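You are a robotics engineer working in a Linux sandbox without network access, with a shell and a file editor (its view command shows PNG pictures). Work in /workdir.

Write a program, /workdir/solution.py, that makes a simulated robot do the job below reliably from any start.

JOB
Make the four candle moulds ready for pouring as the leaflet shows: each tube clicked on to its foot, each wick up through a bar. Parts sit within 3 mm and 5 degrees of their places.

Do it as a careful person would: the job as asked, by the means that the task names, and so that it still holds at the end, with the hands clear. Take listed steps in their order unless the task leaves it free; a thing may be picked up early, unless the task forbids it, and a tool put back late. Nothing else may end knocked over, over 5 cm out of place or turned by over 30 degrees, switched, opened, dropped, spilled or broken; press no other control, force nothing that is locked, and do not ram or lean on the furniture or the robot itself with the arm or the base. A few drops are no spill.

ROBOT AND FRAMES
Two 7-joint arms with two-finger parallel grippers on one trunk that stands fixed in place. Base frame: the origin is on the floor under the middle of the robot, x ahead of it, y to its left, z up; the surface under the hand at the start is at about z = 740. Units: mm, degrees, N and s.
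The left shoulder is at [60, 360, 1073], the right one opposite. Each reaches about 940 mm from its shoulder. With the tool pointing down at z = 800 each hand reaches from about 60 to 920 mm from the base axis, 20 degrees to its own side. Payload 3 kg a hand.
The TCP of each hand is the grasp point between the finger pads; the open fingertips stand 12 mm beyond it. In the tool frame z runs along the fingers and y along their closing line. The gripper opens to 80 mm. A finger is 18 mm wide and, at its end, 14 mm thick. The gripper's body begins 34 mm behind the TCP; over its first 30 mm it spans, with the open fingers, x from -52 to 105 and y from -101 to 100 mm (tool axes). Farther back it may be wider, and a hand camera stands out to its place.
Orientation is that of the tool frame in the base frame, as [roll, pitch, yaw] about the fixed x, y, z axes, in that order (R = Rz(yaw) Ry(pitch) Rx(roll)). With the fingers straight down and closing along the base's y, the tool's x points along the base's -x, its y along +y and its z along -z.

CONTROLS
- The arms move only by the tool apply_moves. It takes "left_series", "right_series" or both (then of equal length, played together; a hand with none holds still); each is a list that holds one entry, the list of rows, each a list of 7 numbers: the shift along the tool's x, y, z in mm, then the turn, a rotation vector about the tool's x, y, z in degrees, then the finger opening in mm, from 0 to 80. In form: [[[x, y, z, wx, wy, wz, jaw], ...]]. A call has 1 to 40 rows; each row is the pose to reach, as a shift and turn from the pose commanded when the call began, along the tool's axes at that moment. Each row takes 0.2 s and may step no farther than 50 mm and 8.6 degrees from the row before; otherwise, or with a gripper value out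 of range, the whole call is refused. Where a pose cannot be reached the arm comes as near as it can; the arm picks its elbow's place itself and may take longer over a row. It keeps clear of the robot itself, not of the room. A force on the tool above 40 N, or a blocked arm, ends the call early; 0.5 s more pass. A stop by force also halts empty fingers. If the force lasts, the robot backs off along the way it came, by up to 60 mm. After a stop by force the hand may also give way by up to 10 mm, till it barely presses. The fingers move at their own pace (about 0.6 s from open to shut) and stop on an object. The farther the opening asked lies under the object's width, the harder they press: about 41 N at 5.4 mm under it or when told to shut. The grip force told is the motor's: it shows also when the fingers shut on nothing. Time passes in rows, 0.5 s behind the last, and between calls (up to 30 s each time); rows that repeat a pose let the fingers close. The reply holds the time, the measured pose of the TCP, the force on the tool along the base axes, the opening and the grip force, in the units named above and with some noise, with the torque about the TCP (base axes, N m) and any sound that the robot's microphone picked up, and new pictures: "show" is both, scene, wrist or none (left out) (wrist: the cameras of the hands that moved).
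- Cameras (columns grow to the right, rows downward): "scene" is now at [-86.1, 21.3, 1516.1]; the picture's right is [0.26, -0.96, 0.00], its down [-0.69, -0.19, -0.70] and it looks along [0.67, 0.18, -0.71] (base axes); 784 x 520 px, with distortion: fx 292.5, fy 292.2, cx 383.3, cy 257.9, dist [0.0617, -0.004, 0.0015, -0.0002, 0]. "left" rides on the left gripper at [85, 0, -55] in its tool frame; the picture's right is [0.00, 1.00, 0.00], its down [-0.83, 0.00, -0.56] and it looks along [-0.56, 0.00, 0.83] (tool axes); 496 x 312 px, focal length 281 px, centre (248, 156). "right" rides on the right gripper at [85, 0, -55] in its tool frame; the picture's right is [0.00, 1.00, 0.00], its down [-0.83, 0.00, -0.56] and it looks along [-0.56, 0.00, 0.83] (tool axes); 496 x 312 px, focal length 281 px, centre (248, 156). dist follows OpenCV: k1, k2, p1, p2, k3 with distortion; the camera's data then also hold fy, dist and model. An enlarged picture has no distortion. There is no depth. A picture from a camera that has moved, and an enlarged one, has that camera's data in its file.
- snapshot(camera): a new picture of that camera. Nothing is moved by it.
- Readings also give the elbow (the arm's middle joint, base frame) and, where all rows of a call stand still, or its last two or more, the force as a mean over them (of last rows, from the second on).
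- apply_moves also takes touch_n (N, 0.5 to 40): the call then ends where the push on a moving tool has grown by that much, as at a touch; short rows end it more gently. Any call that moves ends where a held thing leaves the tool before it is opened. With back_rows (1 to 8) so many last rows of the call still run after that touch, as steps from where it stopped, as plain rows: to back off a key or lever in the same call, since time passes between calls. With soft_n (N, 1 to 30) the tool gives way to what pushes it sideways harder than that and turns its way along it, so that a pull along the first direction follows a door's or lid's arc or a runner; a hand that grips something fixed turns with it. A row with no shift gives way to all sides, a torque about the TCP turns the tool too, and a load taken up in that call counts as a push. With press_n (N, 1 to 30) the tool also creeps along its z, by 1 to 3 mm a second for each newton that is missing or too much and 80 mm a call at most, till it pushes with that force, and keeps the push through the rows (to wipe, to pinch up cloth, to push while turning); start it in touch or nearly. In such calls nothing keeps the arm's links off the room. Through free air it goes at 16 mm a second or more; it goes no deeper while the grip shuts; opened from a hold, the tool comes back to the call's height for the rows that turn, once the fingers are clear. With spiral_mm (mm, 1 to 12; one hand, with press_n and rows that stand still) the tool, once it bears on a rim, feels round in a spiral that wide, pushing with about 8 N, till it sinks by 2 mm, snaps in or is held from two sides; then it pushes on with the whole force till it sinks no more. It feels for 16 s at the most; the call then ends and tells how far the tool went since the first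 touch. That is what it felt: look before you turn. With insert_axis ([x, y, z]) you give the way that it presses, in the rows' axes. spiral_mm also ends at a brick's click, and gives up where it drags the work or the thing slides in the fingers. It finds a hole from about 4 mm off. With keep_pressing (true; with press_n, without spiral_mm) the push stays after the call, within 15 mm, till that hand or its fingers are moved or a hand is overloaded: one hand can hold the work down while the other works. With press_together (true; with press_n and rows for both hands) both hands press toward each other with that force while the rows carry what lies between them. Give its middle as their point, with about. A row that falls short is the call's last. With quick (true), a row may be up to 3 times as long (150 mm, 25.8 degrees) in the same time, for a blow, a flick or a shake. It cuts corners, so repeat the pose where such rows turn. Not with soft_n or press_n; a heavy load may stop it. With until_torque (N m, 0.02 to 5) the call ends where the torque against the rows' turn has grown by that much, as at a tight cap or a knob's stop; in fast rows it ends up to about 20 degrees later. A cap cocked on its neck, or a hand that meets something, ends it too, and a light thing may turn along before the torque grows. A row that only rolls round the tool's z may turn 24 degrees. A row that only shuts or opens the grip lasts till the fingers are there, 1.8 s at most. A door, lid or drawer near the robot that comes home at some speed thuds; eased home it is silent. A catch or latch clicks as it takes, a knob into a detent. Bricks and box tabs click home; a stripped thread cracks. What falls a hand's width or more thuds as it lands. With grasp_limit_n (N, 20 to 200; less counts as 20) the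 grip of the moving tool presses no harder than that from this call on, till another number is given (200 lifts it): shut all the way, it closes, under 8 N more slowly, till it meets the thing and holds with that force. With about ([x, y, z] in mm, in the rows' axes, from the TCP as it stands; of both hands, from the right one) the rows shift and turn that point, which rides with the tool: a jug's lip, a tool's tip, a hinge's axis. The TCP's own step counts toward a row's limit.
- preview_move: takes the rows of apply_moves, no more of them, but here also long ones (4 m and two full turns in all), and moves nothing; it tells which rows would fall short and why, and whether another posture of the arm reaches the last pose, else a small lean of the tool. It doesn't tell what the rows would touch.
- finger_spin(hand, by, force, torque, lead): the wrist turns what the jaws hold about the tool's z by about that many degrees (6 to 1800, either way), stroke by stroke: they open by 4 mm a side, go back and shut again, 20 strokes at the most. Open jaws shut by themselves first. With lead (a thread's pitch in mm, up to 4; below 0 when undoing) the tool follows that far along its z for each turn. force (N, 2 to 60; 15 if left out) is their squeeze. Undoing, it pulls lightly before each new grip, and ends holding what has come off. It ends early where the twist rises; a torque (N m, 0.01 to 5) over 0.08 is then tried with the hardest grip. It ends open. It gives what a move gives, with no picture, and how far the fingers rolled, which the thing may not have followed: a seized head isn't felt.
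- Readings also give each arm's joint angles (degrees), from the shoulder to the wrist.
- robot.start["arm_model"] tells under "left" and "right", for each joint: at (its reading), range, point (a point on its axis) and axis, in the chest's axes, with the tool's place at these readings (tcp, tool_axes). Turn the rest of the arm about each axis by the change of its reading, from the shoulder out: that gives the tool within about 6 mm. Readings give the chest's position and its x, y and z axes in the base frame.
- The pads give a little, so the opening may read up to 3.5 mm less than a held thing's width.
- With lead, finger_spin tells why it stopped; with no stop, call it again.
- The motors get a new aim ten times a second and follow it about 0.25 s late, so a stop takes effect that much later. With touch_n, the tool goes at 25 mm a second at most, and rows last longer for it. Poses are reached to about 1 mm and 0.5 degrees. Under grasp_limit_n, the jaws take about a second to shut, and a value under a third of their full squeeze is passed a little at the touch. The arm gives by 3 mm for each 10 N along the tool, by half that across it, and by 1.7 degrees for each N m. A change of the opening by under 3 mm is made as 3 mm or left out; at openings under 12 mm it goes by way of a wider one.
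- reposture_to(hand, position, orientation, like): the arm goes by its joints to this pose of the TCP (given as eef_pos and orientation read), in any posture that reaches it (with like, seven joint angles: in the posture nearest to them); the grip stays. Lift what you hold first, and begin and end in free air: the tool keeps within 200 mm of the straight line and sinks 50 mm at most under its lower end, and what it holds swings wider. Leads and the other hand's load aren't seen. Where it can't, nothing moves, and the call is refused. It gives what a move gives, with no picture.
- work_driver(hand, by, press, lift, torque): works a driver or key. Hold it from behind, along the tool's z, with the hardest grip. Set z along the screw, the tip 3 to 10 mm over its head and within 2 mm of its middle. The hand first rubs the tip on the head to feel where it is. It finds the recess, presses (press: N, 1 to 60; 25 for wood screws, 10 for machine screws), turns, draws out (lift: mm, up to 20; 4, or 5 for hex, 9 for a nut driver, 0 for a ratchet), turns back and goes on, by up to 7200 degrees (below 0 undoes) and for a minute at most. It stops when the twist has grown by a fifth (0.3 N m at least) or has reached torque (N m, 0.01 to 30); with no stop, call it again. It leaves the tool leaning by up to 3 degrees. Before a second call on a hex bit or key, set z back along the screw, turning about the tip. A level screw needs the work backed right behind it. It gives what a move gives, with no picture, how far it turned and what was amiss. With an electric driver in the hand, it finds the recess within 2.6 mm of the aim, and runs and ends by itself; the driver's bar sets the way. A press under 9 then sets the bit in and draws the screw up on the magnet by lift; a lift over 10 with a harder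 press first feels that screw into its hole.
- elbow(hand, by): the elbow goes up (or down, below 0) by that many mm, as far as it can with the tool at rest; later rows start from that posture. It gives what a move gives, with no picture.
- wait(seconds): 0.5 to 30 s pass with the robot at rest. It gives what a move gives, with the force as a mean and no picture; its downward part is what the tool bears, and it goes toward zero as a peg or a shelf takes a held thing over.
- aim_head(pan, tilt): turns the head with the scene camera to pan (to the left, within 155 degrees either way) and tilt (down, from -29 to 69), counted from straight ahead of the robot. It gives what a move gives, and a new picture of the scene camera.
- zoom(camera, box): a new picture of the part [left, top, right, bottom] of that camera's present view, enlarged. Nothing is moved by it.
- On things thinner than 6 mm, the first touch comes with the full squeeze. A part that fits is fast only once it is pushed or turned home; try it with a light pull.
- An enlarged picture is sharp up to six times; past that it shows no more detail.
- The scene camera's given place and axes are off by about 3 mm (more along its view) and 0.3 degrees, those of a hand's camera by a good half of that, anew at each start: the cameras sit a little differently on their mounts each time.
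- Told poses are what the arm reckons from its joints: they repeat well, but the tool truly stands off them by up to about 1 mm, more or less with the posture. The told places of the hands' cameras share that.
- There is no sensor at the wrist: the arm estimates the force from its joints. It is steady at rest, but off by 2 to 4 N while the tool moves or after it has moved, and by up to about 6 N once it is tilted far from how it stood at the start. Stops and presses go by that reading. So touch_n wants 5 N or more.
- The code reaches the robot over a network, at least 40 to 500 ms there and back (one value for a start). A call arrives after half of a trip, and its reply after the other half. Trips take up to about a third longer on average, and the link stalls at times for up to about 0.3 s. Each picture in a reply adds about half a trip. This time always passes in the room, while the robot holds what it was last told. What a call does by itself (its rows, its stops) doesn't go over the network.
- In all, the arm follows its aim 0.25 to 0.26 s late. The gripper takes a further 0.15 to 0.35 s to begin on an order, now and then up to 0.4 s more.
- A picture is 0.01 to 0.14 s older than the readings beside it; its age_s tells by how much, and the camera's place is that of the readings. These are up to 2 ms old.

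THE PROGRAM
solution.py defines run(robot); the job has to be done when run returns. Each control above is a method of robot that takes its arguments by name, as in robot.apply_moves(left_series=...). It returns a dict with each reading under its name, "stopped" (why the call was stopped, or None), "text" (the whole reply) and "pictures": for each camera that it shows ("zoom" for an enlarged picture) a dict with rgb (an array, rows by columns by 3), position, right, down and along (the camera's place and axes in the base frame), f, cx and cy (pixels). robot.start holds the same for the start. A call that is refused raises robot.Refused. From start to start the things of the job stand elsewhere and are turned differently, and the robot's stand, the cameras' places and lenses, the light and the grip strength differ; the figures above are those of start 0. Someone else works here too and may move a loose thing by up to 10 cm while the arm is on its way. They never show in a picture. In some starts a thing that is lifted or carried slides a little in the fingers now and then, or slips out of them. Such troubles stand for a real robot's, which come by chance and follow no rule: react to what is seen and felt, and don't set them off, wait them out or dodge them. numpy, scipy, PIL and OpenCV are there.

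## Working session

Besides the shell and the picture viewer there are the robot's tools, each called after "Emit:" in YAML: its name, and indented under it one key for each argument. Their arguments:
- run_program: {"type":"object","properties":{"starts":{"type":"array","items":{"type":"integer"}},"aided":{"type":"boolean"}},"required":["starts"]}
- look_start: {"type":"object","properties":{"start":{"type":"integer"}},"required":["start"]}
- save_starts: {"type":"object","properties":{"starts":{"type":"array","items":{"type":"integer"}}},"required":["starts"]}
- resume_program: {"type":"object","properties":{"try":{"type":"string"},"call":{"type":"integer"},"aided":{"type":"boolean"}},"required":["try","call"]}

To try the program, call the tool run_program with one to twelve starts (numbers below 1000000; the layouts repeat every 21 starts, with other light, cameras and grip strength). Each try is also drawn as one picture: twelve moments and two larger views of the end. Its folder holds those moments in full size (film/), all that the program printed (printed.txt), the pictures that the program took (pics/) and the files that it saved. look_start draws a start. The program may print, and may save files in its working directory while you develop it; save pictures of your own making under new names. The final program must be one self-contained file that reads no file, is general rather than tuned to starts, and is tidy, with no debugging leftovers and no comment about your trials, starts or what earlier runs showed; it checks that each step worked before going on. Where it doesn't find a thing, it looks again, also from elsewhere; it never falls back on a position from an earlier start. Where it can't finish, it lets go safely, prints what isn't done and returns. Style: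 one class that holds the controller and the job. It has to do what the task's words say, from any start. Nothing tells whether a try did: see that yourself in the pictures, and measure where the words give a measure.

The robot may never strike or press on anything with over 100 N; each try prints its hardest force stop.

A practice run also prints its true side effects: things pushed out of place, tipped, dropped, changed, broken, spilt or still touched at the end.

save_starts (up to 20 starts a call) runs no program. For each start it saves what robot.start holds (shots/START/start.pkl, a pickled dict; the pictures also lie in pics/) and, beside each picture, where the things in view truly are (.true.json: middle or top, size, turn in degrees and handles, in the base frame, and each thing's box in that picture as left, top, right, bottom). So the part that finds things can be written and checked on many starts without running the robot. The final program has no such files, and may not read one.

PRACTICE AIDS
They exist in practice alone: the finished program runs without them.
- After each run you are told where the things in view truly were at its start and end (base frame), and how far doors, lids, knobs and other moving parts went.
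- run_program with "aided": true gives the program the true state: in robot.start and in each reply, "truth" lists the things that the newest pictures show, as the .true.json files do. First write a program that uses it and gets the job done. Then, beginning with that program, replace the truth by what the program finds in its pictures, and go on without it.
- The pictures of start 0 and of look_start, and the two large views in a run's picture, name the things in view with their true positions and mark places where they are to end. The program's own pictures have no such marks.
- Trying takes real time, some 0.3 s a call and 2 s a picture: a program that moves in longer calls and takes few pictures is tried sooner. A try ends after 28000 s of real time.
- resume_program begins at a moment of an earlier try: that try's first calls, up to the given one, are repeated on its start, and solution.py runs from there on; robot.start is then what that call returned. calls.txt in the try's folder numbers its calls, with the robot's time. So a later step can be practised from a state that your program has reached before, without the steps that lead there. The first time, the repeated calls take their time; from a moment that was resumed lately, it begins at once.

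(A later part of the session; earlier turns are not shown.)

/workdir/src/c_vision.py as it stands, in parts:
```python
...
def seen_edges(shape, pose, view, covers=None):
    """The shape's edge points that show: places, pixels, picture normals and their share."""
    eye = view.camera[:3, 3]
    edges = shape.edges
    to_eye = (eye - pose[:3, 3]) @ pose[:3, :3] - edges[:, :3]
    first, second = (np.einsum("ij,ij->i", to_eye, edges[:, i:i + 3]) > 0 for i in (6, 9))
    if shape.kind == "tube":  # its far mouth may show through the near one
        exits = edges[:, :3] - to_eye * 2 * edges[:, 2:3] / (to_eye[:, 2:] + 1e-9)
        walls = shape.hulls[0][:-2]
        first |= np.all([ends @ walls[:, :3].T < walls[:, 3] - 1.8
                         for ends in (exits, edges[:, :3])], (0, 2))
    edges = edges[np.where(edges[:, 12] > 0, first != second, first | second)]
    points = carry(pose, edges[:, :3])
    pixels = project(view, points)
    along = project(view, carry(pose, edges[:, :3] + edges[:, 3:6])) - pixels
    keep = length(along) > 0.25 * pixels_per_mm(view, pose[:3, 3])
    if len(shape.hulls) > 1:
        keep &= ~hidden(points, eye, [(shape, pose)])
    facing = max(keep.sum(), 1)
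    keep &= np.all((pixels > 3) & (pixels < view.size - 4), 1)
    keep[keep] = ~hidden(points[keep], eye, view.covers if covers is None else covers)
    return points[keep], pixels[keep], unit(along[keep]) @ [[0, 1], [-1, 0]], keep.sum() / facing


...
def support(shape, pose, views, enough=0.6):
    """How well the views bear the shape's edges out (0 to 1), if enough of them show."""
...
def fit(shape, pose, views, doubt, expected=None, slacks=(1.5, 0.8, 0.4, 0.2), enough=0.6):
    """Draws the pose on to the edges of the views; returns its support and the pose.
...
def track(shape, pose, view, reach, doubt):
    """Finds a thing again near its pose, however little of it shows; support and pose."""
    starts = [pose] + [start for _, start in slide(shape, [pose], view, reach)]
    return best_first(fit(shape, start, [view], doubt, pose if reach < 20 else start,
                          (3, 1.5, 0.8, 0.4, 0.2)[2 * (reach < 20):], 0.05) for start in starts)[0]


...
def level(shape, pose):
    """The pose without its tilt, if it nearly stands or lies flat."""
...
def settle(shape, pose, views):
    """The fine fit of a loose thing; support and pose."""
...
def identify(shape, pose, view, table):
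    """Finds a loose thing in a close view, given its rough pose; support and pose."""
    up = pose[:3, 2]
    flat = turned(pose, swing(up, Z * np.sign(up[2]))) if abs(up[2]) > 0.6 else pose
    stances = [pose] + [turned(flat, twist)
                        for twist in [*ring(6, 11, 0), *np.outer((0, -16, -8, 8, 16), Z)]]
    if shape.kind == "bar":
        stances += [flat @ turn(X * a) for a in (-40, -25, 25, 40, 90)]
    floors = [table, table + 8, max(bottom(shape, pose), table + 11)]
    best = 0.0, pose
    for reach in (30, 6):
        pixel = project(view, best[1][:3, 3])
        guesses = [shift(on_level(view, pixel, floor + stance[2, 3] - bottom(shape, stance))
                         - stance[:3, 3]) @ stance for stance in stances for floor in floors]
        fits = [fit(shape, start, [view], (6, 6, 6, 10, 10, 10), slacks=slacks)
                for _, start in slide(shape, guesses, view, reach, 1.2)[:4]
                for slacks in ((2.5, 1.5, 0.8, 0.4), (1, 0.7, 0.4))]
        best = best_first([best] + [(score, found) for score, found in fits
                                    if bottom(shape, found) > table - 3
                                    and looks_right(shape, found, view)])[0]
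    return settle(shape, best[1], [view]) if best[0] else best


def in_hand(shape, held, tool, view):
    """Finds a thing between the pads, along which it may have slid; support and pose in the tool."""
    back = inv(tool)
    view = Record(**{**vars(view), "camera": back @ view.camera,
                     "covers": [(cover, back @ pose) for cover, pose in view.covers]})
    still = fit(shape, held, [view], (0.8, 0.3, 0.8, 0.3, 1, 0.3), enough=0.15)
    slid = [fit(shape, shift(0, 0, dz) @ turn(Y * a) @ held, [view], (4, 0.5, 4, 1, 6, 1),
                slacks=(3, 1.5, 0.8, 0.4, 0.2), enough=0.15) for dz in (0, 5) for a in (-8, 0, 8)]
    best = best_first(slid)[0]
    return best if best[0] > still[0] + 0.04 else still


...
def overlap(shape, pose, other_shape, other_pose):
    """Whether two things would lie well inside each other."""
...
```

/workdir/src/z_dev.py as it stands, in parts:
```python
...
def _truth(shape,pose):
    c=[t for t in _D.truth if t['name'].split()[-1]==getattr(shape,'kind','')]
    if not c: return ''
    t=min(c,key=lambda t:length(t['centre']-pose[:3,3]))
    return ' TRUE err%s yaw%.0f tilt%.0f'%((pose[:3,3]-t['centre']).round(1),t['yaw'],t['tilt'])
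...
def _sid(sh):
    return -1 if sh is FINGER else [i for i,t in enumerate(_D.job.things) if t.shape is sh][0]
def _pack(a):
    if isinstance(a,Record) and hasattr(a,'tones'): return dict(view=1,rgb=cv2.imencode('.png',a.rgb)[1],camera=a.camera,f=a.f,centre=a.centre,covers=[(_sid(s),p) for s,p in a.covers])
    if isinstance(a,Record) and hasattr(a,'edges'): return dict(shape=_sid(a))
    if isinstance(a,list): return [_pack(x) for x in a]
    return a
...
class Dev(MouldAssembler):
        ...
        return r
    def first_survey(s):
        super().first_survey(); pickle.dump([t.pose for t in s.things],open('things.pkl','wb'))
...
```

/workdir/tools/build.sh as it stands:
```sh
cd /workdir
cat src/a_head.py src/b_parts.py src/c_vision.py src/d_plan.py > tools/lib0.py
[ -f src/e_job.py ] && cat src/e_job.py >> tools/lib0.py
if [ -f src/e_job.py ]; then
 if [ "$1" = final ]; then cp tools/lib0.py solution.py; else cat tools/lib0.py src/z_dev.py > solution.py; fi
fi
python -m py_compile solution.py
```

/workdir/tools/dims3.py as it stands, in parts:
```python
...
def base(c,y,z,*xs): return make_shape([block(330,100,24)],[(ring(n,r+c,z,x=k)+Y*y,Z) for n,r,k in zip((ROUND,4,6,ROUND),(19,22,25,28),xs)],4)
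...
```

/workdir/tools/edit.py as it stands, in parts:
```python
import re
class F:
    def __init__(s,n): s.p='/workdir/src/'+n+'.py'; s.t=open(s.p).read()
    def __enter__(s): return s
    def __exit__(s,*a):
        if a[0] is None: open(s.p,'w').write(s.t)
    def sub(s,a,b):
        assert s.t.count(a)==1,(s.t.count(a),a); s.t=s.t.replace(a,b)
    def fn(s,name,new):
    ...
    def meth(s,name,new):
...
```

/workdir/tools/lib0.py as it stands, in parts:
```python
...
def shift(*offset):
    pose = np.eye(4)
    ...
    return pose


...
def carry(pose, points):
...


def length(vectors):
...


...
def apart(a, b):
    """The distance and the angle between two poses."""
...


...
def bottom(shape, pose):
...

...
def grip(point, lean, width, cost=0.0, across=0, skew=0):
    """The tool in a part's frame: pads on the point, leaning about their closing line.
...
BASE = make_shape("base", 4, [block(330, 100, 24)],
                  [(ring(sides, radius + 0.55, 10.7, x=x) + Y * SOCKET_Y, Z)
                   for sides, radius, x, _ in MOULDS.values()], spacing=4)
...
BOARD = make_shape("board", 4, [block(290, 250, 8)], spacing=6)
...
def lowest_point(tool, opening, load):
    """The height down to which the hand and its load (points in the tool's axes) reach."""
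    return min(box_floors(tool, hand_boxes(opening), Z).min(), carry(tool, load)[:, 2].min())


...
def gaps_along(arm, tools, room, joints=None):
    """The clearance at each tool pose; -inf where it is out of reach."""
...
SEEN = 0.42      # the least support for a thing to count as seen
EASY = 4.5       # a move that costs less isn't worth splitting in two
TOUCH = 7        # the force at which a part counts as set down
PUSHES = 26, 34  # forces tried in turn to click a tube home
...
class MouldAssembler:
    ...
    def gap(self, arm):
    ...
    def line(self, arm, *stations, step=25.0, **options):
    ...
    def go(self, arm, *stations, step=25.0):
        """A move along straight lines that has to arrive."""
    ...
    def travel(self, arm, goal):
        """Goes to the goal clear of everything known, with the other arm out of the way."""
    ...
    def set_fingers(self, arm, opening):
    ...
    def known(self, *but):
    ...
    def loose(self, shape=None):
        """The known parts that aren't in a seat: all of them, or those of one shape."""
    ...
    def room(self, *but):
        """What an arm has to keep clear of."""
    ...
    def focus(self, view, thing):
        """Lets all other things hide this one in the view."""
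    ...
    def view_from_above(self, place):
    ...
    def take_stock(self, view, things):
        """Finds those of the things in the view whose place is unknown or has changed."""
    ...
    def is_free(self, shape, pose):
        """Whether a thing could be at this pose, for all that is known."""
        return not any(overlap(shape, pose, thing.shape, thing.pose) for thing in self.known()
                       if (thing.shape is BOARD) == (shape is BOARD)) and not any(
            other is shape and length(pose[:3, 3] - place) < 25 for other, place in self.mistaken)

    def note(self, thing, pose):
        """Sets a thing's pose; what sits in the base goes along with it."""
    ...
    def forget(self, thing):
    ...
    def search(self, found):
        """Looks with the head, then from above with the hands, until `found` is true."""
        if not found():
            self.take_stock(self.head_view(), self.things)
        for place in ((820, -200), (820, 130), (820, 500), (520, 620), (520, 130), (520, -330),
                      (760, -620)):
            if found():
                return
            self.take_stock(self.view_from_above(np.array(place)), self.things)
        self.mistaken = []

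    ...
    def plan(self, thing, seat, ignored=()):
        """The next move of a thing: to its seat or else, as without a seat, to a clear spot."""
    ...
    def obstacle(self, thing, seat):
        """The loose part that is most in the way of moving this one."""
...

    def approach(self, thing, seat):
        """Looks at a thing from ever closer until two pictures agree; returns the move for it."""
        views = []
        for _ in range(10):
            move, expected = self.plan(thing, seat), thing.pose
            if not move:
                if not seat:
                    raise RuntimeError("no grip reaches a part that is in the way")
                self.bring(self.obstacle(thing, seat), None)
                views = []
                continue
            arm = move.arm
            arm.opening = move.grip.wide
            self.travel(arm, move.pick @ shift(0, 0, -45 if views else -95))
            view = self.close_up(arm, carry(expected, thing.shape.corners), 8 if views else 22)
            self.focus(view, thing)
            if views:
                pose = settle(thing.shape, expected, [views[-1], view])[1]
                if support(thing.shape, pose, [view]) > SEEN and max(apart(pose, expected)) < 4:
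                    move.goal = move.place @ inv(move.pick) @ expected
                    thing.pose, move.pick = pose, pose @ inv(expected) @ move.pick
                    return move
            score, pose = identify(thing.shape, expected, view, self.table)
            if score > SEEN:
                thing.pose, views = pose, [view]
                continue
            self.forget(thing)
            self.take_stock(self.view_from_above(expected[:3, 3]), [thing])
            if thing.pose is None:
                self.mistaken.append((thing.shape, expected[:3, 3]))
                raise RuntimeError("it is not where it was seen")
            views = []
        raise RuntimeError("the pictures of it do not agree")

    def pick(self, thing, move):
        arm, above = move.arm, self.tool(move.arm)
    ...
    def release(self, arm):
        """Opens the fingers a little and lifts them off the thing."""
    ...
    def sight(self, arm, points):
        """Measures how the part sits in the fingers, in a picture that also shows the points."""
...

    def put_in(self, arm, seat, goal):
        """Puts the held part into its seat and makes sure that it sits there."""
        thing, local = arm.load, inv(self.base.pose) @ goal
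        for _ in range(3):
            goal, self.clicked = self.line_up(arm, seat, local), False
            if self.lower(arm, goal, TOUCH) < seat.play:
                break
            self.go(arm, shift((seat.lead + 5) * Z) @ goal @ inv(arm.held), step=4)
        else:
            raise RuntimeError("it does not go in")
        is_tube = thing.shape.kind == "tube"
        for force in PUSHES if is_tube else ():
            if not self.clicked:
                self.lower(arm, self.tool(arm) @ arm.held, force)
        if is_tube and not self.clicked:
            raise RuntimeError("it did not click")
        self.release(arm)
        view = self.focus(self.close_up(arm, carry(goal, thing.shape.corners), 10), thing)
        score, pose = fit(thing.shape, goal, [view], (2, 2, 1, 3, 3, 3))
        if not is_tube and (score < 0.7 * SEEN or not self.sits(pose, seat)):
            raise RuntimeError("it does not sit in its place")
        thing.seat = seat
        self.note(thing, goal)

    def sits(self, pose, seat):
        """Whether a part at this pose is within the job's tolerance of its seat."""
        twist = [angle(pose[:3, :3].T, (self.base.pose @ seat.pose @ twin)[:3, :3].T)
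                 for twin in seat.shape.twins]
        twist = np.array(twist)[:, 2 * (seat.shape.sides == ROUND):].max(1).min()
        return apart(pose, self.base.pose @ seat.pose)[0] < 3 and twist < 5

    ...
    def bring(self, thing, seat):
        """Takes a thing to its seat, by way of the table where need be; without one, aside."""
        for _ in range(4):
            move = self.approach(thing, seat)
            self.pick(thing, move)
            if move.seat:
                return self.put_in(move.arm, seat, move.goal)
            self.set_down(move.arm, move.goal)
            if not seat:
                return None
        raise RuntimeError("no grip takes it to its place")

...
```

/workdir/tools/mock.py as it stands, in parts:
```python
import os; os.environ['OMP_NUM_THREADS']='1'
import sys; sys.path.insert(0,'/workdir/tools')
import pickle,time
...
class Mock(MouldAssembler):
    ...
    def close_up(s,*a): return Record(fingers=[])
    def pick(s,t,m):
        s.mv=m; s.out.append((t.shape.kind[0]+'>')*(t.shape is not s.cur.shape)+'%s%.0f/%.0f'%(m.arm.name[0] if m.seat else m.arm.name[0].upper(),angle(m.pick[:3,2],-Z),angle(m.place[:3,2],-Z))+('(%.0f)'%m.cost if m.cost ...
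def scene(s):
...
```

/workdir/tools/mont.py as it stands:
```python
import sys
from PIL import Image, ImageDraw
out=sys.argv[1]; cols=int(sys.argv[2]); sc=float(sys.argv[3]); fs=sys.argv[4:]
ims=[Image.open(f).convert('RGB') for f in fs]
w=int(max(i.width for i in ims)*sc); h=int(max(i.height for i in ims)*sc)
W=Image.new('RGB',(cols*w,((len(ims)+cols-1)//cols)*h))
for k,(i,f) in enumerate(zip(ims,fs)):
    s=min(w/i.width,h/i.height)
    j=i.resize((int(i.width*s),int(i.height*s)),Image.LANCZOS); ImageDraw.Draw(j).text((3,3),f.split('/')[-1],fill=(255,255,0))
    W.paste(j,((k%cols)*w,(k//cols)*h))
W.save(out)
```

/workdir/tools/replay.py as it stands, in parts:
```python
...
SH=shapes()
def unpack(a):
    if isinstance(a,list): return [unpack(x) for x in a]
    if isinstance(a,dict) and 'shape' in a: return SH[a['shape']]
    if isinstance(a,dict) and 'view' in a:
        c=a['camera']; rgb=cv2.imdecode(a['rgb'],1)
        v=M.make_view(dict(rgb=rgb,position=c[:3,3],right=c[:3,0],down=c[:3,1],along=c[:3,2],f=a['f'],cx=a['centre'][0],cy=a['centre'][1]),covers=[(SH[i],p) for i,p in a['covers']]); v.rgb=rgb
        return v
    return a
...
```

```bash
cd /workdir && python tools/mont.py pics/m.png 3 0.52 runs/013_start18/o/{067,068,069,070,071,072}.jpg runs/014_start9/o/{145,197}.jpg runs/014_start18/o/113.jpg; tools/lg 18 >/dev/null; grep -B3 -A8 "#068" runs/013_start18/log.txt | cut -c1-170
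```

```text
tube of the hexagon mould: no grip reaches it
== tube of the square mould t363 call 264 cpu27
  plan right cost3.5 direct w43 pick [ 695 -820  806  -40   10 -106] place [706 147 839 -40  17 -78] 0.2s
    identify tube 0.38 [ 704.9 -817.5  787.3] tilt3.6 yaw-53.3 d[9.4 0.7 6.4] r[-3.5  1.5 -7.8]  TRUE err[-158.1 -455.5   -0.7] yaw86 tilt0 #068
  stock c275 #069 tube[ 775 -786  763]t90
  plan right cost3.0 direct w43 pick [ 775 -761  765   41  -19  -75] place [706 146 839 -50  27 -96] 0.2s
    identify tube 0.52 [ 773.1 -778.6  772.7] tilt90.0 yaw0.3 d[-2.   7.4 10.1] r[ 0.4 -6.9 -0.2]  TRUE err[ -89.9 -416.6  -15.3] yaw86 tilt0 #070
  plan right cost3.2 direct w43 pick [ 772 -754  775   43  -24  -67] place [706 146 839 -50  27 -96] 0.2s
    settle tube 0.29 [ 773.1 -778.6  772.7] tilt90.0 yaw0.3 d[-0. -0.  0.] r[ 0. -0.  0.]  TRUE err[ -89.9 -416.6  -15.3] yaw86 tilt0 #071
    identify tube 0.56 [ 764.2 -799.3  767. ] tilt90.0 yaw0.4 d[ -8.9 -20.7  -5.7] r[ 0.  -1.6  0.1]  TRUE err[ -98.8 -437.3  -21. ] yaw86 tilt0 #072
  plan right cost3.7 direct w43 pick [ 763 -775  769  -35  -16   93] place [706 146 838  60  29  63] 0.2s
    settle tube 0.33 [ 764.4 -799.3  767. ] tilt90.0 yaw0.5 d[ 0.2  0.  -0. ] r[ 0.  -0.7  0.1]  TRUE err[ -98.6 -437.3  -21. ] yaw86 tilt0 #073
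```

View /workdir/pics/m.png

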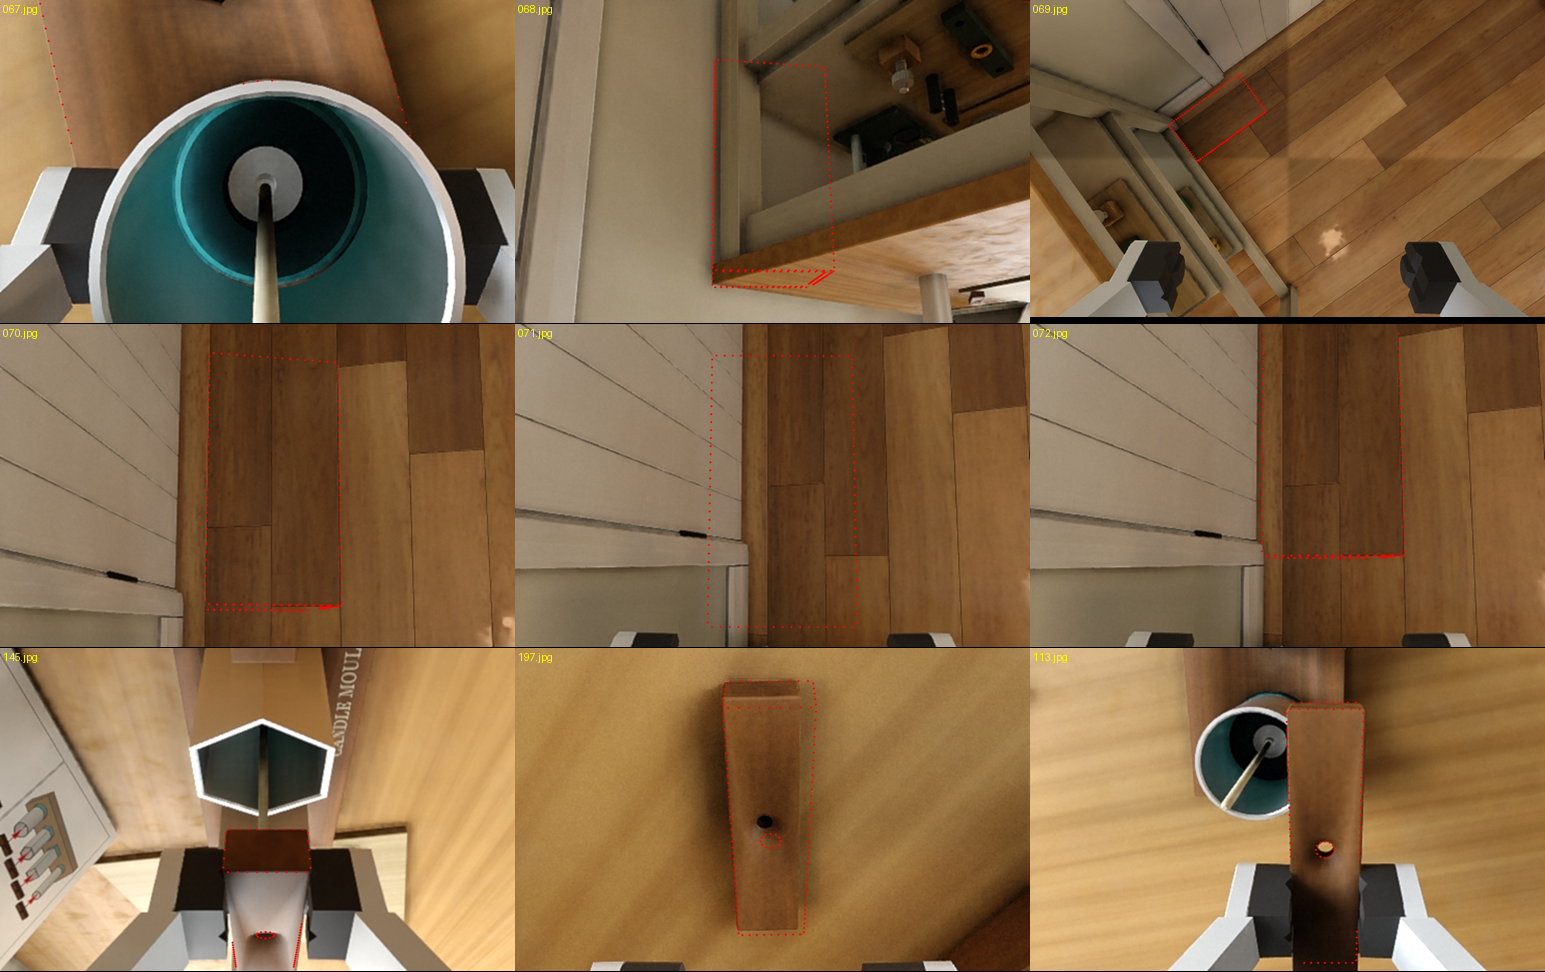

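```bash
cd /workdir && cat > /tmp/e.py <<'E'
import sys; sys.path.insert(0,'/workdir/tools')
from edit import F
with F('c_vision') as f:
    f.sub('(0.8, 0.3, 0.8, 0.3, 1, 0.3)','(0.8, 0.3, 1.2, 0.3, 1, 0.3)')
    f.sub('(4, 0.5, 4, 1, 6, 1)','(3, 0.5, 3, 1, 6, 1)'); f.sub('still[0] + 0.04','still[0] + 0.07')
    f.sub('''    eye = view.camera[:3, 3]
    edges = shape.edges
''','''    if shape.kind == "group":
        members = [(member, pose @ place) for member, place in shape.members]
        *found, shares = zip(*(seen_edges(*member, view, view.covers + members[:i] + members[i + 1:])
                               for i, member in enumerate(members)))
        return *map(np.vstack, found), max(shares)
    eye = view.camera[:3, 3]
    edges = shape.edges
''')
    f.sub('''                                    if bottom(shape, found) > table - 3
''','''                                    if bottom(shape, found) > table - 6
''')
with F('e_job') as f:
    f.sub('''        return not any(overlap(shape, pose, thing.shape, thing.pose) for thing in self.known()
                       if (thing.shape is BOARD) == (shape is BOARD)) and not any(
            other is shape and length(pose[:3, 3] - place) < 25 for other, place in self.mistaken)
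''','''        if self.base.pose is not None and abs(pose - self.base.pose)[1, 3] > SPREAD:
            return False
        if any(other is shape and length(pose[:3, 3] - at) < 25 for other, at in self.mistaken):
            return False
        return not any(overlap(shape, pose, thing.shape, thing.pose) for thing in self.known()
                       if (thing.shape is BOARD) == (shape is BOARD))
''')
    f.sub("EASY = 4.5 ","SPREAD = 670     # how far to the sides of the base parts are looked for\nEASY = 4.5 ")
    f.sub('''        for place in ((820, -200), (820, 130), (820, 500), (520, 620), (520, 130), (520, -330),
                      (760, -620)):
            if found():
                return
            self.take_stock(self.view_from_above(np.array(place)), self.things)
''','''        for ahead, aside in product((820, 520), (-400, 0, 400)):
            if found():
                return
            middle = 0 if self.base.pose is None else self.base.pose[1, 3]
            self.take_stock(self.view_from_above(np.array([ahead, middle + aside])), self.things)
''')
    f.meth('approach','''
    def approach(self, thing, seat):
        """Looks at a thing from ever closer until two pictures agree; returns the move for it."""
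        shape, first = thing.shape, None
        for _ in range(9):
            move, expected = self.plan(thing, seat), thing.pose
            if not (move or seat):
                raise RuntimeError("no grip reaches a part that is in the way")
            if not move:
                first = self.bring(self.obstacle(thing, seat), None)
                continue
            arm = move.arm
            arm.opening = move.grip.wide
            self.travel(arm, move.pick @ shift(0, 0, -45 if first else -95))
            view = self.close_up(arm, carry(expected, shape.corners), 8 if first else 22)
            self.focus(view, thing)
            if first:
                pose = settle(shape, expected, [first, view])[1]
                if support(shape, pose, [view]) > SEEN:
                    move.goal = move.place @ inv(move.pick) @ expected
                    thing.pose, move.pick = pose, pose @ inv(expected) @ move.pick
                    if max(apart(pose, expected)) < 4:
                        return move
                    continue
            score, thing.pose = identify(shape, expected, view, self.table)
            first = view if score > SEEN and not first else None
            if score <= SEEN:
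                self.forget(thing)
                self.take_stock(self.view_from_above(expected[:3, 3]), [thing])
                if thing.pose is None:
                    break
        self.forget(thing)
        self.mistaken.append((shape, expected[:3, 3]))
        raise RuntimeError("it is not where it was seen")
''')
    f.meth('pick','''
    def take_hold(self, arm, thing, hold, tool):
        """Moves the open fingers round a thing, shuts them and lifts it a little."""
        above = self.tool(arm)
        self.line(arm, tool, step=4, touch_n=12)
        if apart(self.tool(arm), tool)[0] > 3.5:
            self.line(arm, above)
            raise RuntimeError("something is in the way of the fingers")
        self.set_fingers(arm, 0)
        if not hold.least < self.gap(arm) < hold.most:
            self.set_fingers(arm, max(hold.wide, min(self.gap(arm) + 6, 80)))
            self.line(arm, above)
            raise RuntimeError("the fingers did not close on it")
        arm.load, arm.grip, arm.held = thing, hold, inv(self.tool(arm)) @ thing.pose
        arm.held[1, 3] = 0
        self.go(arm, shift(6 * Z) @ self.tool(arm), step=3)
''')
    f.sub('''            self.pick(thing, move)
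''','''            self.go(move.arm, move.pick @ shift(0, 0, -32))
            self.take_hold(move.arm, thing, move.grip, move.pick)
''')
    f.meth('line_up','''
    def follow_base(self, view):
        """Corrects the base's pose by what a close view shows of it and of the parts in it."""
        parts = [(part.shape, part.seated) for part in self.known()
                 if part.seat and part.shape.kind in ("foot", "tube")]
        group = Record(kind="group", sides=4, members=[(BASE, np.eye(4))] + parts)
        view.covers = view.fingers + [(thing.shape, thing.pose) for thing in self.known()
                                      if thing.shape.kind == "bar" or thing in self.loose()]
        upright = shift(Z * (self.table + 12 - self.base.pose[2, 3])) @ self.base.pose
        score, pose = track(group, upright, view, 6, (1.5, 1.5, 0.5, 0.01, 0.01, 0.1))
        if score > SEEN:
            self.note(self.base, level(BASE, pose))
        return score > SEEN

    def line_up(self, arm, seat, local):
        """Brings the held part, by sight, exactly over the pose `local` of the base's frame."""
        def tool_at(height):
            return shift(height * Z) @ self.base.pose @ local @ inv(arm.held)

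        self.travel(arm, tool_at(seat.entry + 20))
        outline = carry(self.base.pose @ local, seat.shape.corners)
        for look in range(4):
            before = tool_at(0)
            seen = self.follow_base(self.sight(arm, outline[outline[:, 2] < outline[:, 2].min() + 12]))
            if look and not seen:
                raise RuntimeError("its seat is not where it was")
            if gaps_along(arm, [tool_at(0)], self.room(arm.load))[0] <= 0:
                raise RuntimeError("it has slid too far in the fingers")
            for _ in range(4):
                if max(apart(self.tool(arm), tool_at(seat.lead + 7))) > 0.3:
                    self.go(arm, tool_at(seat.lead + 7), step=15)
            if look and max(apart(before, tool_at(0))) < 2:
                return
''')
    f.meth('put_in','''
    def put_in(self, arm, seat, goal):
        """Puts the held part into its seat and makes sure that it sits there."""
        thing, local = arm.load, inv(self.base.pose) @ goal
        for _ in range(3):
            self.line_up(arm, seat, local)
            above, self.clicked = self.tool(arm), False
            if self.lower(arm, self.base.pose @ local, TOUCH) < seat.play:
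                for force in PUSHES if thing.shape.kind == "tube" else ():
                    if not self.clicked:
                        self.lower(arm, self.tool(arm) @ arm.held, force)
                if self.clicked or thing.shape.kind != "tube":
                    break
            self.go(arm, above, step=4)
        else:
            raise RuntimeError("it does not go home")
        for again in (True, True, False):
            tool = self.tool(arm)
            self.release(arm)
            distance, twist = self.inspect(arm, thing, local)
            if not (again and thing.shape.kind == "bar" and (distance > 1.2 or twist > 2.5)):
                break
            self.take_hold(arm, thing, arm.grip, tool)
            self.go(arm, shift(5 * Z) @ self.base.pose @ local @ inv(arm.held))
            self.lower(arm, self.base.pose @ local, TOUCH)
        if distance > 2.9 or twist > 4.5:
            raise RuntimeError("it sits askew")
        thing.seat = seat
        self.note(thing, self.base.pose @ local)
''')
    f.meth('sits','''
    def inspect(self, arm, thing, local):
        """Looks at a part just let go; returns by how many mm and degrees it is off its place."""
        shape = thing.shape
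        if shape.kind == "tube":
            return 0, 0  # it can't have clicked anywhere else
        view = self.close_up(arm, carry(thing.pose, shape.corners), 14)
        self.follow_base(view)
        goal = self.base.pose @ local
        score, pose = track(shape, goal, self.focus(view, thing), 5, (3, 3, 0.1, 0.3, 0.3, 4))
        free, tilted = fit(shape, pose, [view], (4, 4, 4, 8, 8, 8), enough=0.05)
        thing.pose = tilted if free > score + 0.15 else pose
        if max(score, free) < SEEN:
            raise RuntimeError("it is not to be seen in its place")
        if shape.kind == "bar":
            wick = min((part for part in self.known() if part.shape.kind == "wick"),
                       key=lambda part: apart(part.pose, goal))
            if track(wick.shape, wick.pose, self.focus(view, wick), 3, (2,) * 3 + (0.1,) * 3)[0] < 0.2:
                raise RuntimeError("the wick does not show above it")
        return apart(thing.pose, goal)
''')
    f.sub('''                                      if thing.shape.kind == "bar" or thing in self.loose()]''','''                                      if thing.shape.radius < 100
                                      and (thing.shape.kind == "bar" or not thing.seat)]''')
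with F('z_dev') as f:
    f.sub("    if isinstance(a,Record) and hasattr(a,'edges')","    if isinstance(a,Record) and hasattr(a,'members'): return dict(shape=0,members=[(_sid(s),p) for s,p in a.members])\n    if isinstance(a,Record) and hasattr(a,'edges')")
    f.sub("==getattr(shape,'kind','')]","==shape.kind.replace('group','base')]")
    f.sub('''    def first_survey(s):''','''    def inspect(s,*a):
        r=super().inspect(*a); print('    inspect %.1f mm %.1f deg'%r); return r
    def lower(s,*a):
        r=super().lower(*a); print('    height %.1f'%r); return r
    def first_survey(s):''')
E
python /tmp/e.py; bash tools/build.sh; python - <<'E'
t=open('/workdir/tools/replay.py').read()
t=t.replace("    if isinstance(a,dict) and 'shape' in a","    if isinstance(a,dict) and 'members' in a: return Record(kind='group',sides=4,members=[(SH[i],p) for i,p in a['members']])\n    if isinstance(a,dict) and 'shape' in a")
open('/workdir/tools/replay.py','w').write(t)
t=open('/workdir/tools/mock.py').read()
t=t.replace("def pick(s,t,m):\n        s.mv=m;","def approach(s,t,seat):\n        s.mv=m=super().approach(t,seat);").replace("return super().pick(t,m)","return m")
open('/workdir/tools/mock.py','w').write(t)
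E
tools/mk 9
```

```text
9 The:r38/38(5)w56 Tsq:r30/30(4) Tsl:R10/10(4),l10/10 39s
```

```bash
cd /workdir && ls && wc -l src/*.py && cat src/a_head.py src/b_parts.py
```

```text
__pycache__
pics
runs
shots
solution.py
src
start0
tools
  133 src/a_head.py
  149 src/b_parts.py
  405 src/c_vision.py
  192 src/d_plan.py
  638 src/e_job.py
   92 src/z_dev.py
 1609 total
"""Assembles the candle mould set: feet into the base, wicks into the feet, tubes, then bars.

Things are found by matching the edges of their shapes with the pictures. Each grip is
chosen for reach and clearance both where the part lies and where it has to go.
Poses are 4 x 4 matrices; lengths are in mm, angles in degrees, forces in N.
"""
from itertools import chain, product
from types import SimpleNamespace as Record

import cv2
import numpy as np
from numpy.linalg import inv
from scipy.spatial.transform import Rotation

X, Y, Z = np.eye(3)
ROUND = 40  # number of sides that stand for a circle


# ---------------------------------------------------------------------------- poses

def shift(*offset):
    pose = np.eye(4)
    pose[:3, 3] = np.ravel(offset)
    return pose


def turn(vector):
    pose = np.eye(4)
    pose[:3, :3] = cv2.Rodrigues(np.radians(np.asarray(vector, float)))[0]
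    return pose


def turned(pose, vector):
    """The pose turned about its own origin; the rotation vector is in the outer axes."""
    return shift(pose[:3, 3]) @ turn(vector) @ shift(-pose[:3, 3]) @ pose


def rotation_vector(pose):
    return Rotation.from_matrix(pose[..., :3, :3]).as_rotvec(degrees=True)


def carry(pose, points):
    return np.asarray(points) @ pose[:3, :3].T + pose[:3, 3]


def length(vectors):
    return np.linalg.norm(vectors, axis=-1)


def unit(vectors):
    return vectors / np.maximum(length(vectors), 1e-9)[..., None]


def angle(a, b):
    return np.degrees(np.arccos(np.clip(np.sum(unit(a) * unit(b), -1), -1, 1)))


def swing(a, b):
    """The shortest rotation vector that takes direction a to direction b."""
    return unit(np.cross(a, b)) * angle(a, b)[..., None]


def apart(a, b):
    """The distance and the angle between two poses."""
    return length(a[:3, 3] - b[:3, 3]), length(rotation_vector(a @ inv(b)))


# ---------------------------------------------------------------------------- shapes

def ring(sides, radius, z, stretch=0.0, x=0.0):
    """Corners of a regular outline whose flats lie `radius` from its middle."""
    angles = np.pi / 2 + (np.arange(sides) + 0.5) * 2 * np.pi / sides
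    reach = radius if sides == ROUND else radius / np.cos(np.pi / sides)
    along = reach * np.cos(angles)
    return np.column_stack([x + along + stretch * np.sign(along), reach * np.sin(angles),
                            np.full(sides, z)])


def edge_samples(a, b, face_a, face_b, spacing, smooth=False):
    """Rows of point, direction, the normals of the two faces, and 1 for a mere outline."""
    count = max(1, round(length(b - a) / spacing))
    return [[*(a + (b - a) * (i + 0.5) / count), *unit(b - a), *face_a, *face_b, smooth]
            for i in range(count)]


def make_shape(kind, sides, bodies, marks=(), spacing=2.5):
    """A shape of convex bodies (stacks of rings), with marks (ring, normal) on their ends."""
    edges, hulls, cloud = [], [], []
    for rings in map(np.array, bodies):
        levels = len(rings)
        ahead = np.roll(rings, -1, 1)
        walls = unit(np.cross(ahead[:-1] - rings[:-1], rings[1:] - rings[:-1]))
        faces = np.concatenate([[[-Z] * sides], walls, [[Z] * sides]])
        for j, i in product(range(levels), range(sides)):
            if i % max(1, int(0.6 * spacing / length(ahead[j, i] - rings[j, i]))) == 0:
                edges += edge_samples(rings[j, i], ahead[j, i], faces[j, i], faces[j + 1, i],
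                                      spacing)
            if j + 1 < levels:
                edges += edge_samples(rings[j, i], rings[j + 1, i], walls[j, i - 1],
                                      walls[j, i], spacing, sides == ROUND)
        planes = np.dstack([walls, np.sum(walls * rings[:-1], -1)]).reshape(-1, 4)
        hulls.append(np.vstack([planes, [*-Z, -rings[0, 0, 2]], [*Z, rings[-1, 0, 2]]]))
        cloud.append(surface_points(rings, hulls[-1]))
    for corners, normal in marks:
        for a, b in zip(corners, np.roll(corners, -1, 0)):
            edges += edge_samples(a, b, normal, normal, spacing)
    corners = np.vstack([np.reshape(rings, (-1, 3)) for rings in bodies])
    cloud = np.vstack([corners, np.array(edges)[:, :3], *cloud])
    cloud = cloud[np.unique(np.round(cloud / (4 + spacing / 2)), axis=0, return_index=True)[1]]
    return Record(kind=kind, sides=sides, edges=np.array(edges), hulls=hulls, cloud=cloud,
                  corners=corners, radius=length(corners).max(), odd_rests=[])


def surface_points(rings, hull):
    """Points of a grid through a convex body that lie just under its surface."""
    low, high = rings.min((0, 1)), rings.max((0, 1))
    grid = np.meshgrid(*(np.linspace(a, b, int((b - a) / 6) + 2) for a, b in zip(low, high)))
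    points = np.stack(grid, -1).reshape(-1, 3)
    depth = (hull[:, 3] - points @ hull[:, :3].T).min(1)
    return points[(depth > -0.01) & (depth < 3)]


def bottom(shape, pose):
    return carry(pose, shape.corners)[:, 2].min()


def prism(sides, radius, low, high, stretch=0.0):
    return [ring(sides, radius, low, stretch), ring(sides, radius, high, stretch)]


def block(long, wide, high):
    return prism(4, wide / 2, -high / 2, high / 2, (long - wide) / 2)


# ---------------------------------------------------------------------------- the set

# name: sides, half width of the foot, place of the socket along the base, height of the tube
MOULDS = {"wide": (ROUND, 28, 123, 62), "hexagon": (6, 25, 39, 72),
          "square": (4, 22, -43, 82), "slim": (ROUND, 19, -123, 96)}
SOCKET_Y = 5.0       # the row of sockets lies off the base's middle line
SOCKET_FLOOR = 4.0   # over the base's middle
SHOULDER = 17.5      # where the tube rests, over the foot's bottom
RECESS_FLOOR = 22.0  # where the wick's tab rests, over the foot's bottom
LEANS = range(-170, 181, 10)
FAR_LEANS = range(-50, -20, 5)  # for things at the end of the reach
FLIP = turn(X * 180)


def spins(sides):
    """The turns about z that leave an outline as it is."""
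    return [turn(Z * a) for a in np.arange(0, 360, 15 if sides == ROUND else 360 / sides)]


def rest(shape, tilt, period):
    """A way to lie on the level z = 0, and the turn after which that looks the same."""
    pose = turn(tilt)
    return shift(0, 0, -bottom(shape, pose)) @ pose, period


def grip(point, lean, width, cost=0.0, across=0, skew=0):
    """The tool in a part's frame: pads on the point, leaning about their closing line.

    across turns that line about the part's z; skew about its x, which only does for lying parts.
    """
    tool = turn(Z * across) @ shift(point) @ turn(X * skew) @ turn(Y * lean) @ FLIP
    span = width + abs(skew) * 0.7
    return Record(tool=tool @ shift(0, 0, -3), cost=cost, skew=skew, width=width,
                  least=max(width - 4.5, 0.4), most=span + 2.5,
                  ajar=min(max(span + 6, 15), 80), wide=min(span + 12, 80))


def pad_reach(lean):
    """How far a leaning pad reaches below its middle."""
    return 3 + 6 * (abs(np.sin(np.radians(lean))) + abs(np.cos(np.radians(lean))))


def foot_shape(sides, radius):
    shoulder = SHOULDER - 13.5
    spigot = prism(sides, radius - 3.2, shoulder, 11.6) + [ring(sides, radius - 4.8, 13.5)]
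    shape = make_shape("foot", sides, [prism(sides, radius, -13.5, shoulder), spigot],
                       [(ring(ROUND, 12.1, 13.5), Z)])
    shape.twins = spins(sides)
    shape.rests = [rest(shape, X * 0, 360 / sides)]
    shape.odd_rests = [rest(shape, X * 90, 360), rest(shape, X * 180, 360 / sides),
                       rest(shape, X * 25, 360)]
    shape.grips = [grip(Z * (pad_reach(a) - 3.8), a, 2 * radius) for a in LEANS if abs(a) <= 50]
    shape.grips += [grip(Z * -5, a, 2 * radius, 1.5) for a in LEANS if a % 20 == 0]
    shape.grips += [grip((-short, 0, pad_reach(a) - 8), a, 2 * radius, short / 3)
                    for short in (6, 11, 18)[:2 + (sides == 4)] for a in FAR_LEANS]
    if sides != ROUND:
        shape.grips += [grip((-6, 0, pad_reach(a) - 8), a, 2 * radius / np.cos(np.pi / sides), 5,
                             180 / sides) for a in FAR_LEANS]
    return shape


def tube_shape(sides, radius, height):
    top = height / 2
    mouths = [(ring(sides, radius - 2.22, s * top), s * Z) for s in (1, -1)]
    shape = make_shape("tube", sides, [prism(sides, radius, -top, top)], mouths)
    shape.twins = spins(sides) + [FLIP @ spin for spin in spins(sides)]
    shape.rests = [rest(shape, X * 0, 360 / sides)]
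    shape.odd_rests = [rest(shape, X * 90, 180)]
    shape.grips = [grip(Z * (top - depth), a, 2 * radius, cost)
                   for depth, cost in ((18, 0), (9, 0.4), (1, 1.2)) for a in LEANS if abs(a) <= 70]
    shape.grips += [grip((5 * np.sign(a), 0, top - 8), a, 2 * radius, 2)
                    for a in LEANS if 40 <= abs(a) <= 70]
    shape.grips += [grip((3, 0, top - 14), a, 2 * radius, 6, skew=skew)
                    for a in (45, 55) for skew in (-30, 30)]
    if sides == 6:  # by two edges, since in the row no flat leaves room for the hand
        shape.grips += [grip(Z * (top - 8), a, 2.31 * radius, 1, 30) for a in (-48, -38, 38, 48)]
    return shape


def wick_shape():
    collar = [ring(ROUND, 3.05, -53.6), ring(ROUND, 2.5, -47.5)]
    rod = prism(ROUND, 1.6, -47.5, 53) + [ring(ROUND, 0.8, 55)]
    shape = make_shape("wick", ROUND, [prism(ROUND, 10.1, -55, -53.6), collar, rod], spacing=1.5)
    shape.twins = spins(ROUND)
    shape.rests = [(shift(0, 0, 57), 9)]
    shape.odd_rests = [rest(shape, X * 94.5, 360)]
    shape.grips = [grip(Z * 32, a, 3.2) for a in LEANS if abs(a) <= 50]
    shape.grips += [grip((6 * np.sign(a), 0, -15), a, 3.2, 1.5)
                    for a in LEANS if 50 <= abs(a) <= 70]
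    return shape


def bar_shape():
    shape = make_shape("bar", 4, [block(73.5, 17.5, 9.9)], spacing=2)  # less its rounded edges
    shape.twins = spins(2) + [FLIP @ spin for spin in spins(2)]
    shape.rests = [rest(shape, X * 0, 180)]
    shape.odd_rests = [rest(shape, X * 90, 180), rest(shape, X * 32, 360)]
    shape.grips = [grip((x, 0, pad_reach(a) - 3.2), a, 18, abs(x) / 40)
                   for x in (0, -14, 14, -27, 27) for a in LEANS if abs(a) <= 50]
    shape.grips += [grip(Z * (pad_reach(a) - depth), a, width, cost, across)
                    for depth, width, cost, across in ((0.5, 18, 2, 0), (3.2, 74, 3, 90),
                                                       (0.5, 74, 5, 90))
                    for a in LEANS if abs(a) <= 60]
    return shape


def make_seats():
    """The parts' places on the base, in the order of the leaflet.

    entry: the height from which a part has to come straight down; lead: the height at which it
    meets the part below; play: the height under which it can't be resting on a rim.
    """
    wick, bar, moulds = wick_shape(), bar_shape(), []
    wick_top = RECESS_FLOOR + 110 - SHOULDER
    for name, (sides, radius, x, height) in MOULDS.items():
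        parts = ((foot_shape(sides, radius), 13.5, 8, 8, 3),
                 (wick, RECESS_FLOOR + 55, 5, 5, 2.5),
                 (tube_shape(sides, radius - 0.78, height), SHOULDER + height / 2, wick_top, 10, 5),
                 (bar, SHOULDER + height + 5, wick_top - height, wick_top - height, 3))
        mould = []
        for shape, z, entry, lead, play in parts:
            mould.append(Record(name=f"{shape.kind} of the {name} mould", shape=shape, tries=0,
                                pose=shift(x, SOCKET_Y, SOCKET_FLOOR + z), entry=entry, lead=lead,
                                play=play, below=list(mould)))
        moulds.append(mould)
    return [seat for step in zip(*moulds) for seat in step]


def finger_edges():
    """Edges of the open fingers that their hand's camera sees, in the tool's axes."""
    lines = np.array([[(8.8, 49.6, -4), (8.8, 49.6, 7)], [(8.8, 54.5, -4), (8.8, 54.5, 7)],
                      [(8.8, 41, 9.58), (8.8, 53, 9.58)], [(7, 48.42, -5.8), (-7, 48.42, -5.8)],
                      [(-8.5, 41, -5.8), (-8.5, 47, -5.8)]])
    edges = [edge_samples(*line * (1, side, 1), X, X, 0.5) for line in lines for side in (1, -1)]
    return Record(kind="fingers", sides=4, hulls=[], edges=np.vstack(edges))


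FINGER_EDGES = finger_edges()
FINGER = make_shape("finger", 4, [block(20, 17, 46)])
BASE = make_shape("base", 4, [block(330, 100, 24)],
                  [(ring(sides, radius + 0.55, 10.7, x=x) + Y * SOCKET_Y, Z)
                   for sides, radius, x, _ in MOULDS.values()], spacing=4)
BASE.rests, BASE.twins = [rest(BASE, X * 0, 360)], spins(1)
BOARD = make_shape("board", 4, [block(290, 250, 8)], spacing=6)
BOARD.rests = [rest(BOARD, X * 0, 180)]
LEAFLET = make_shape("leaflet", 4, [block(300, 422, 3)], spacing=10)
LEAFLET.rests = [rest(LEAFLET, Y * -59, 80)]
```

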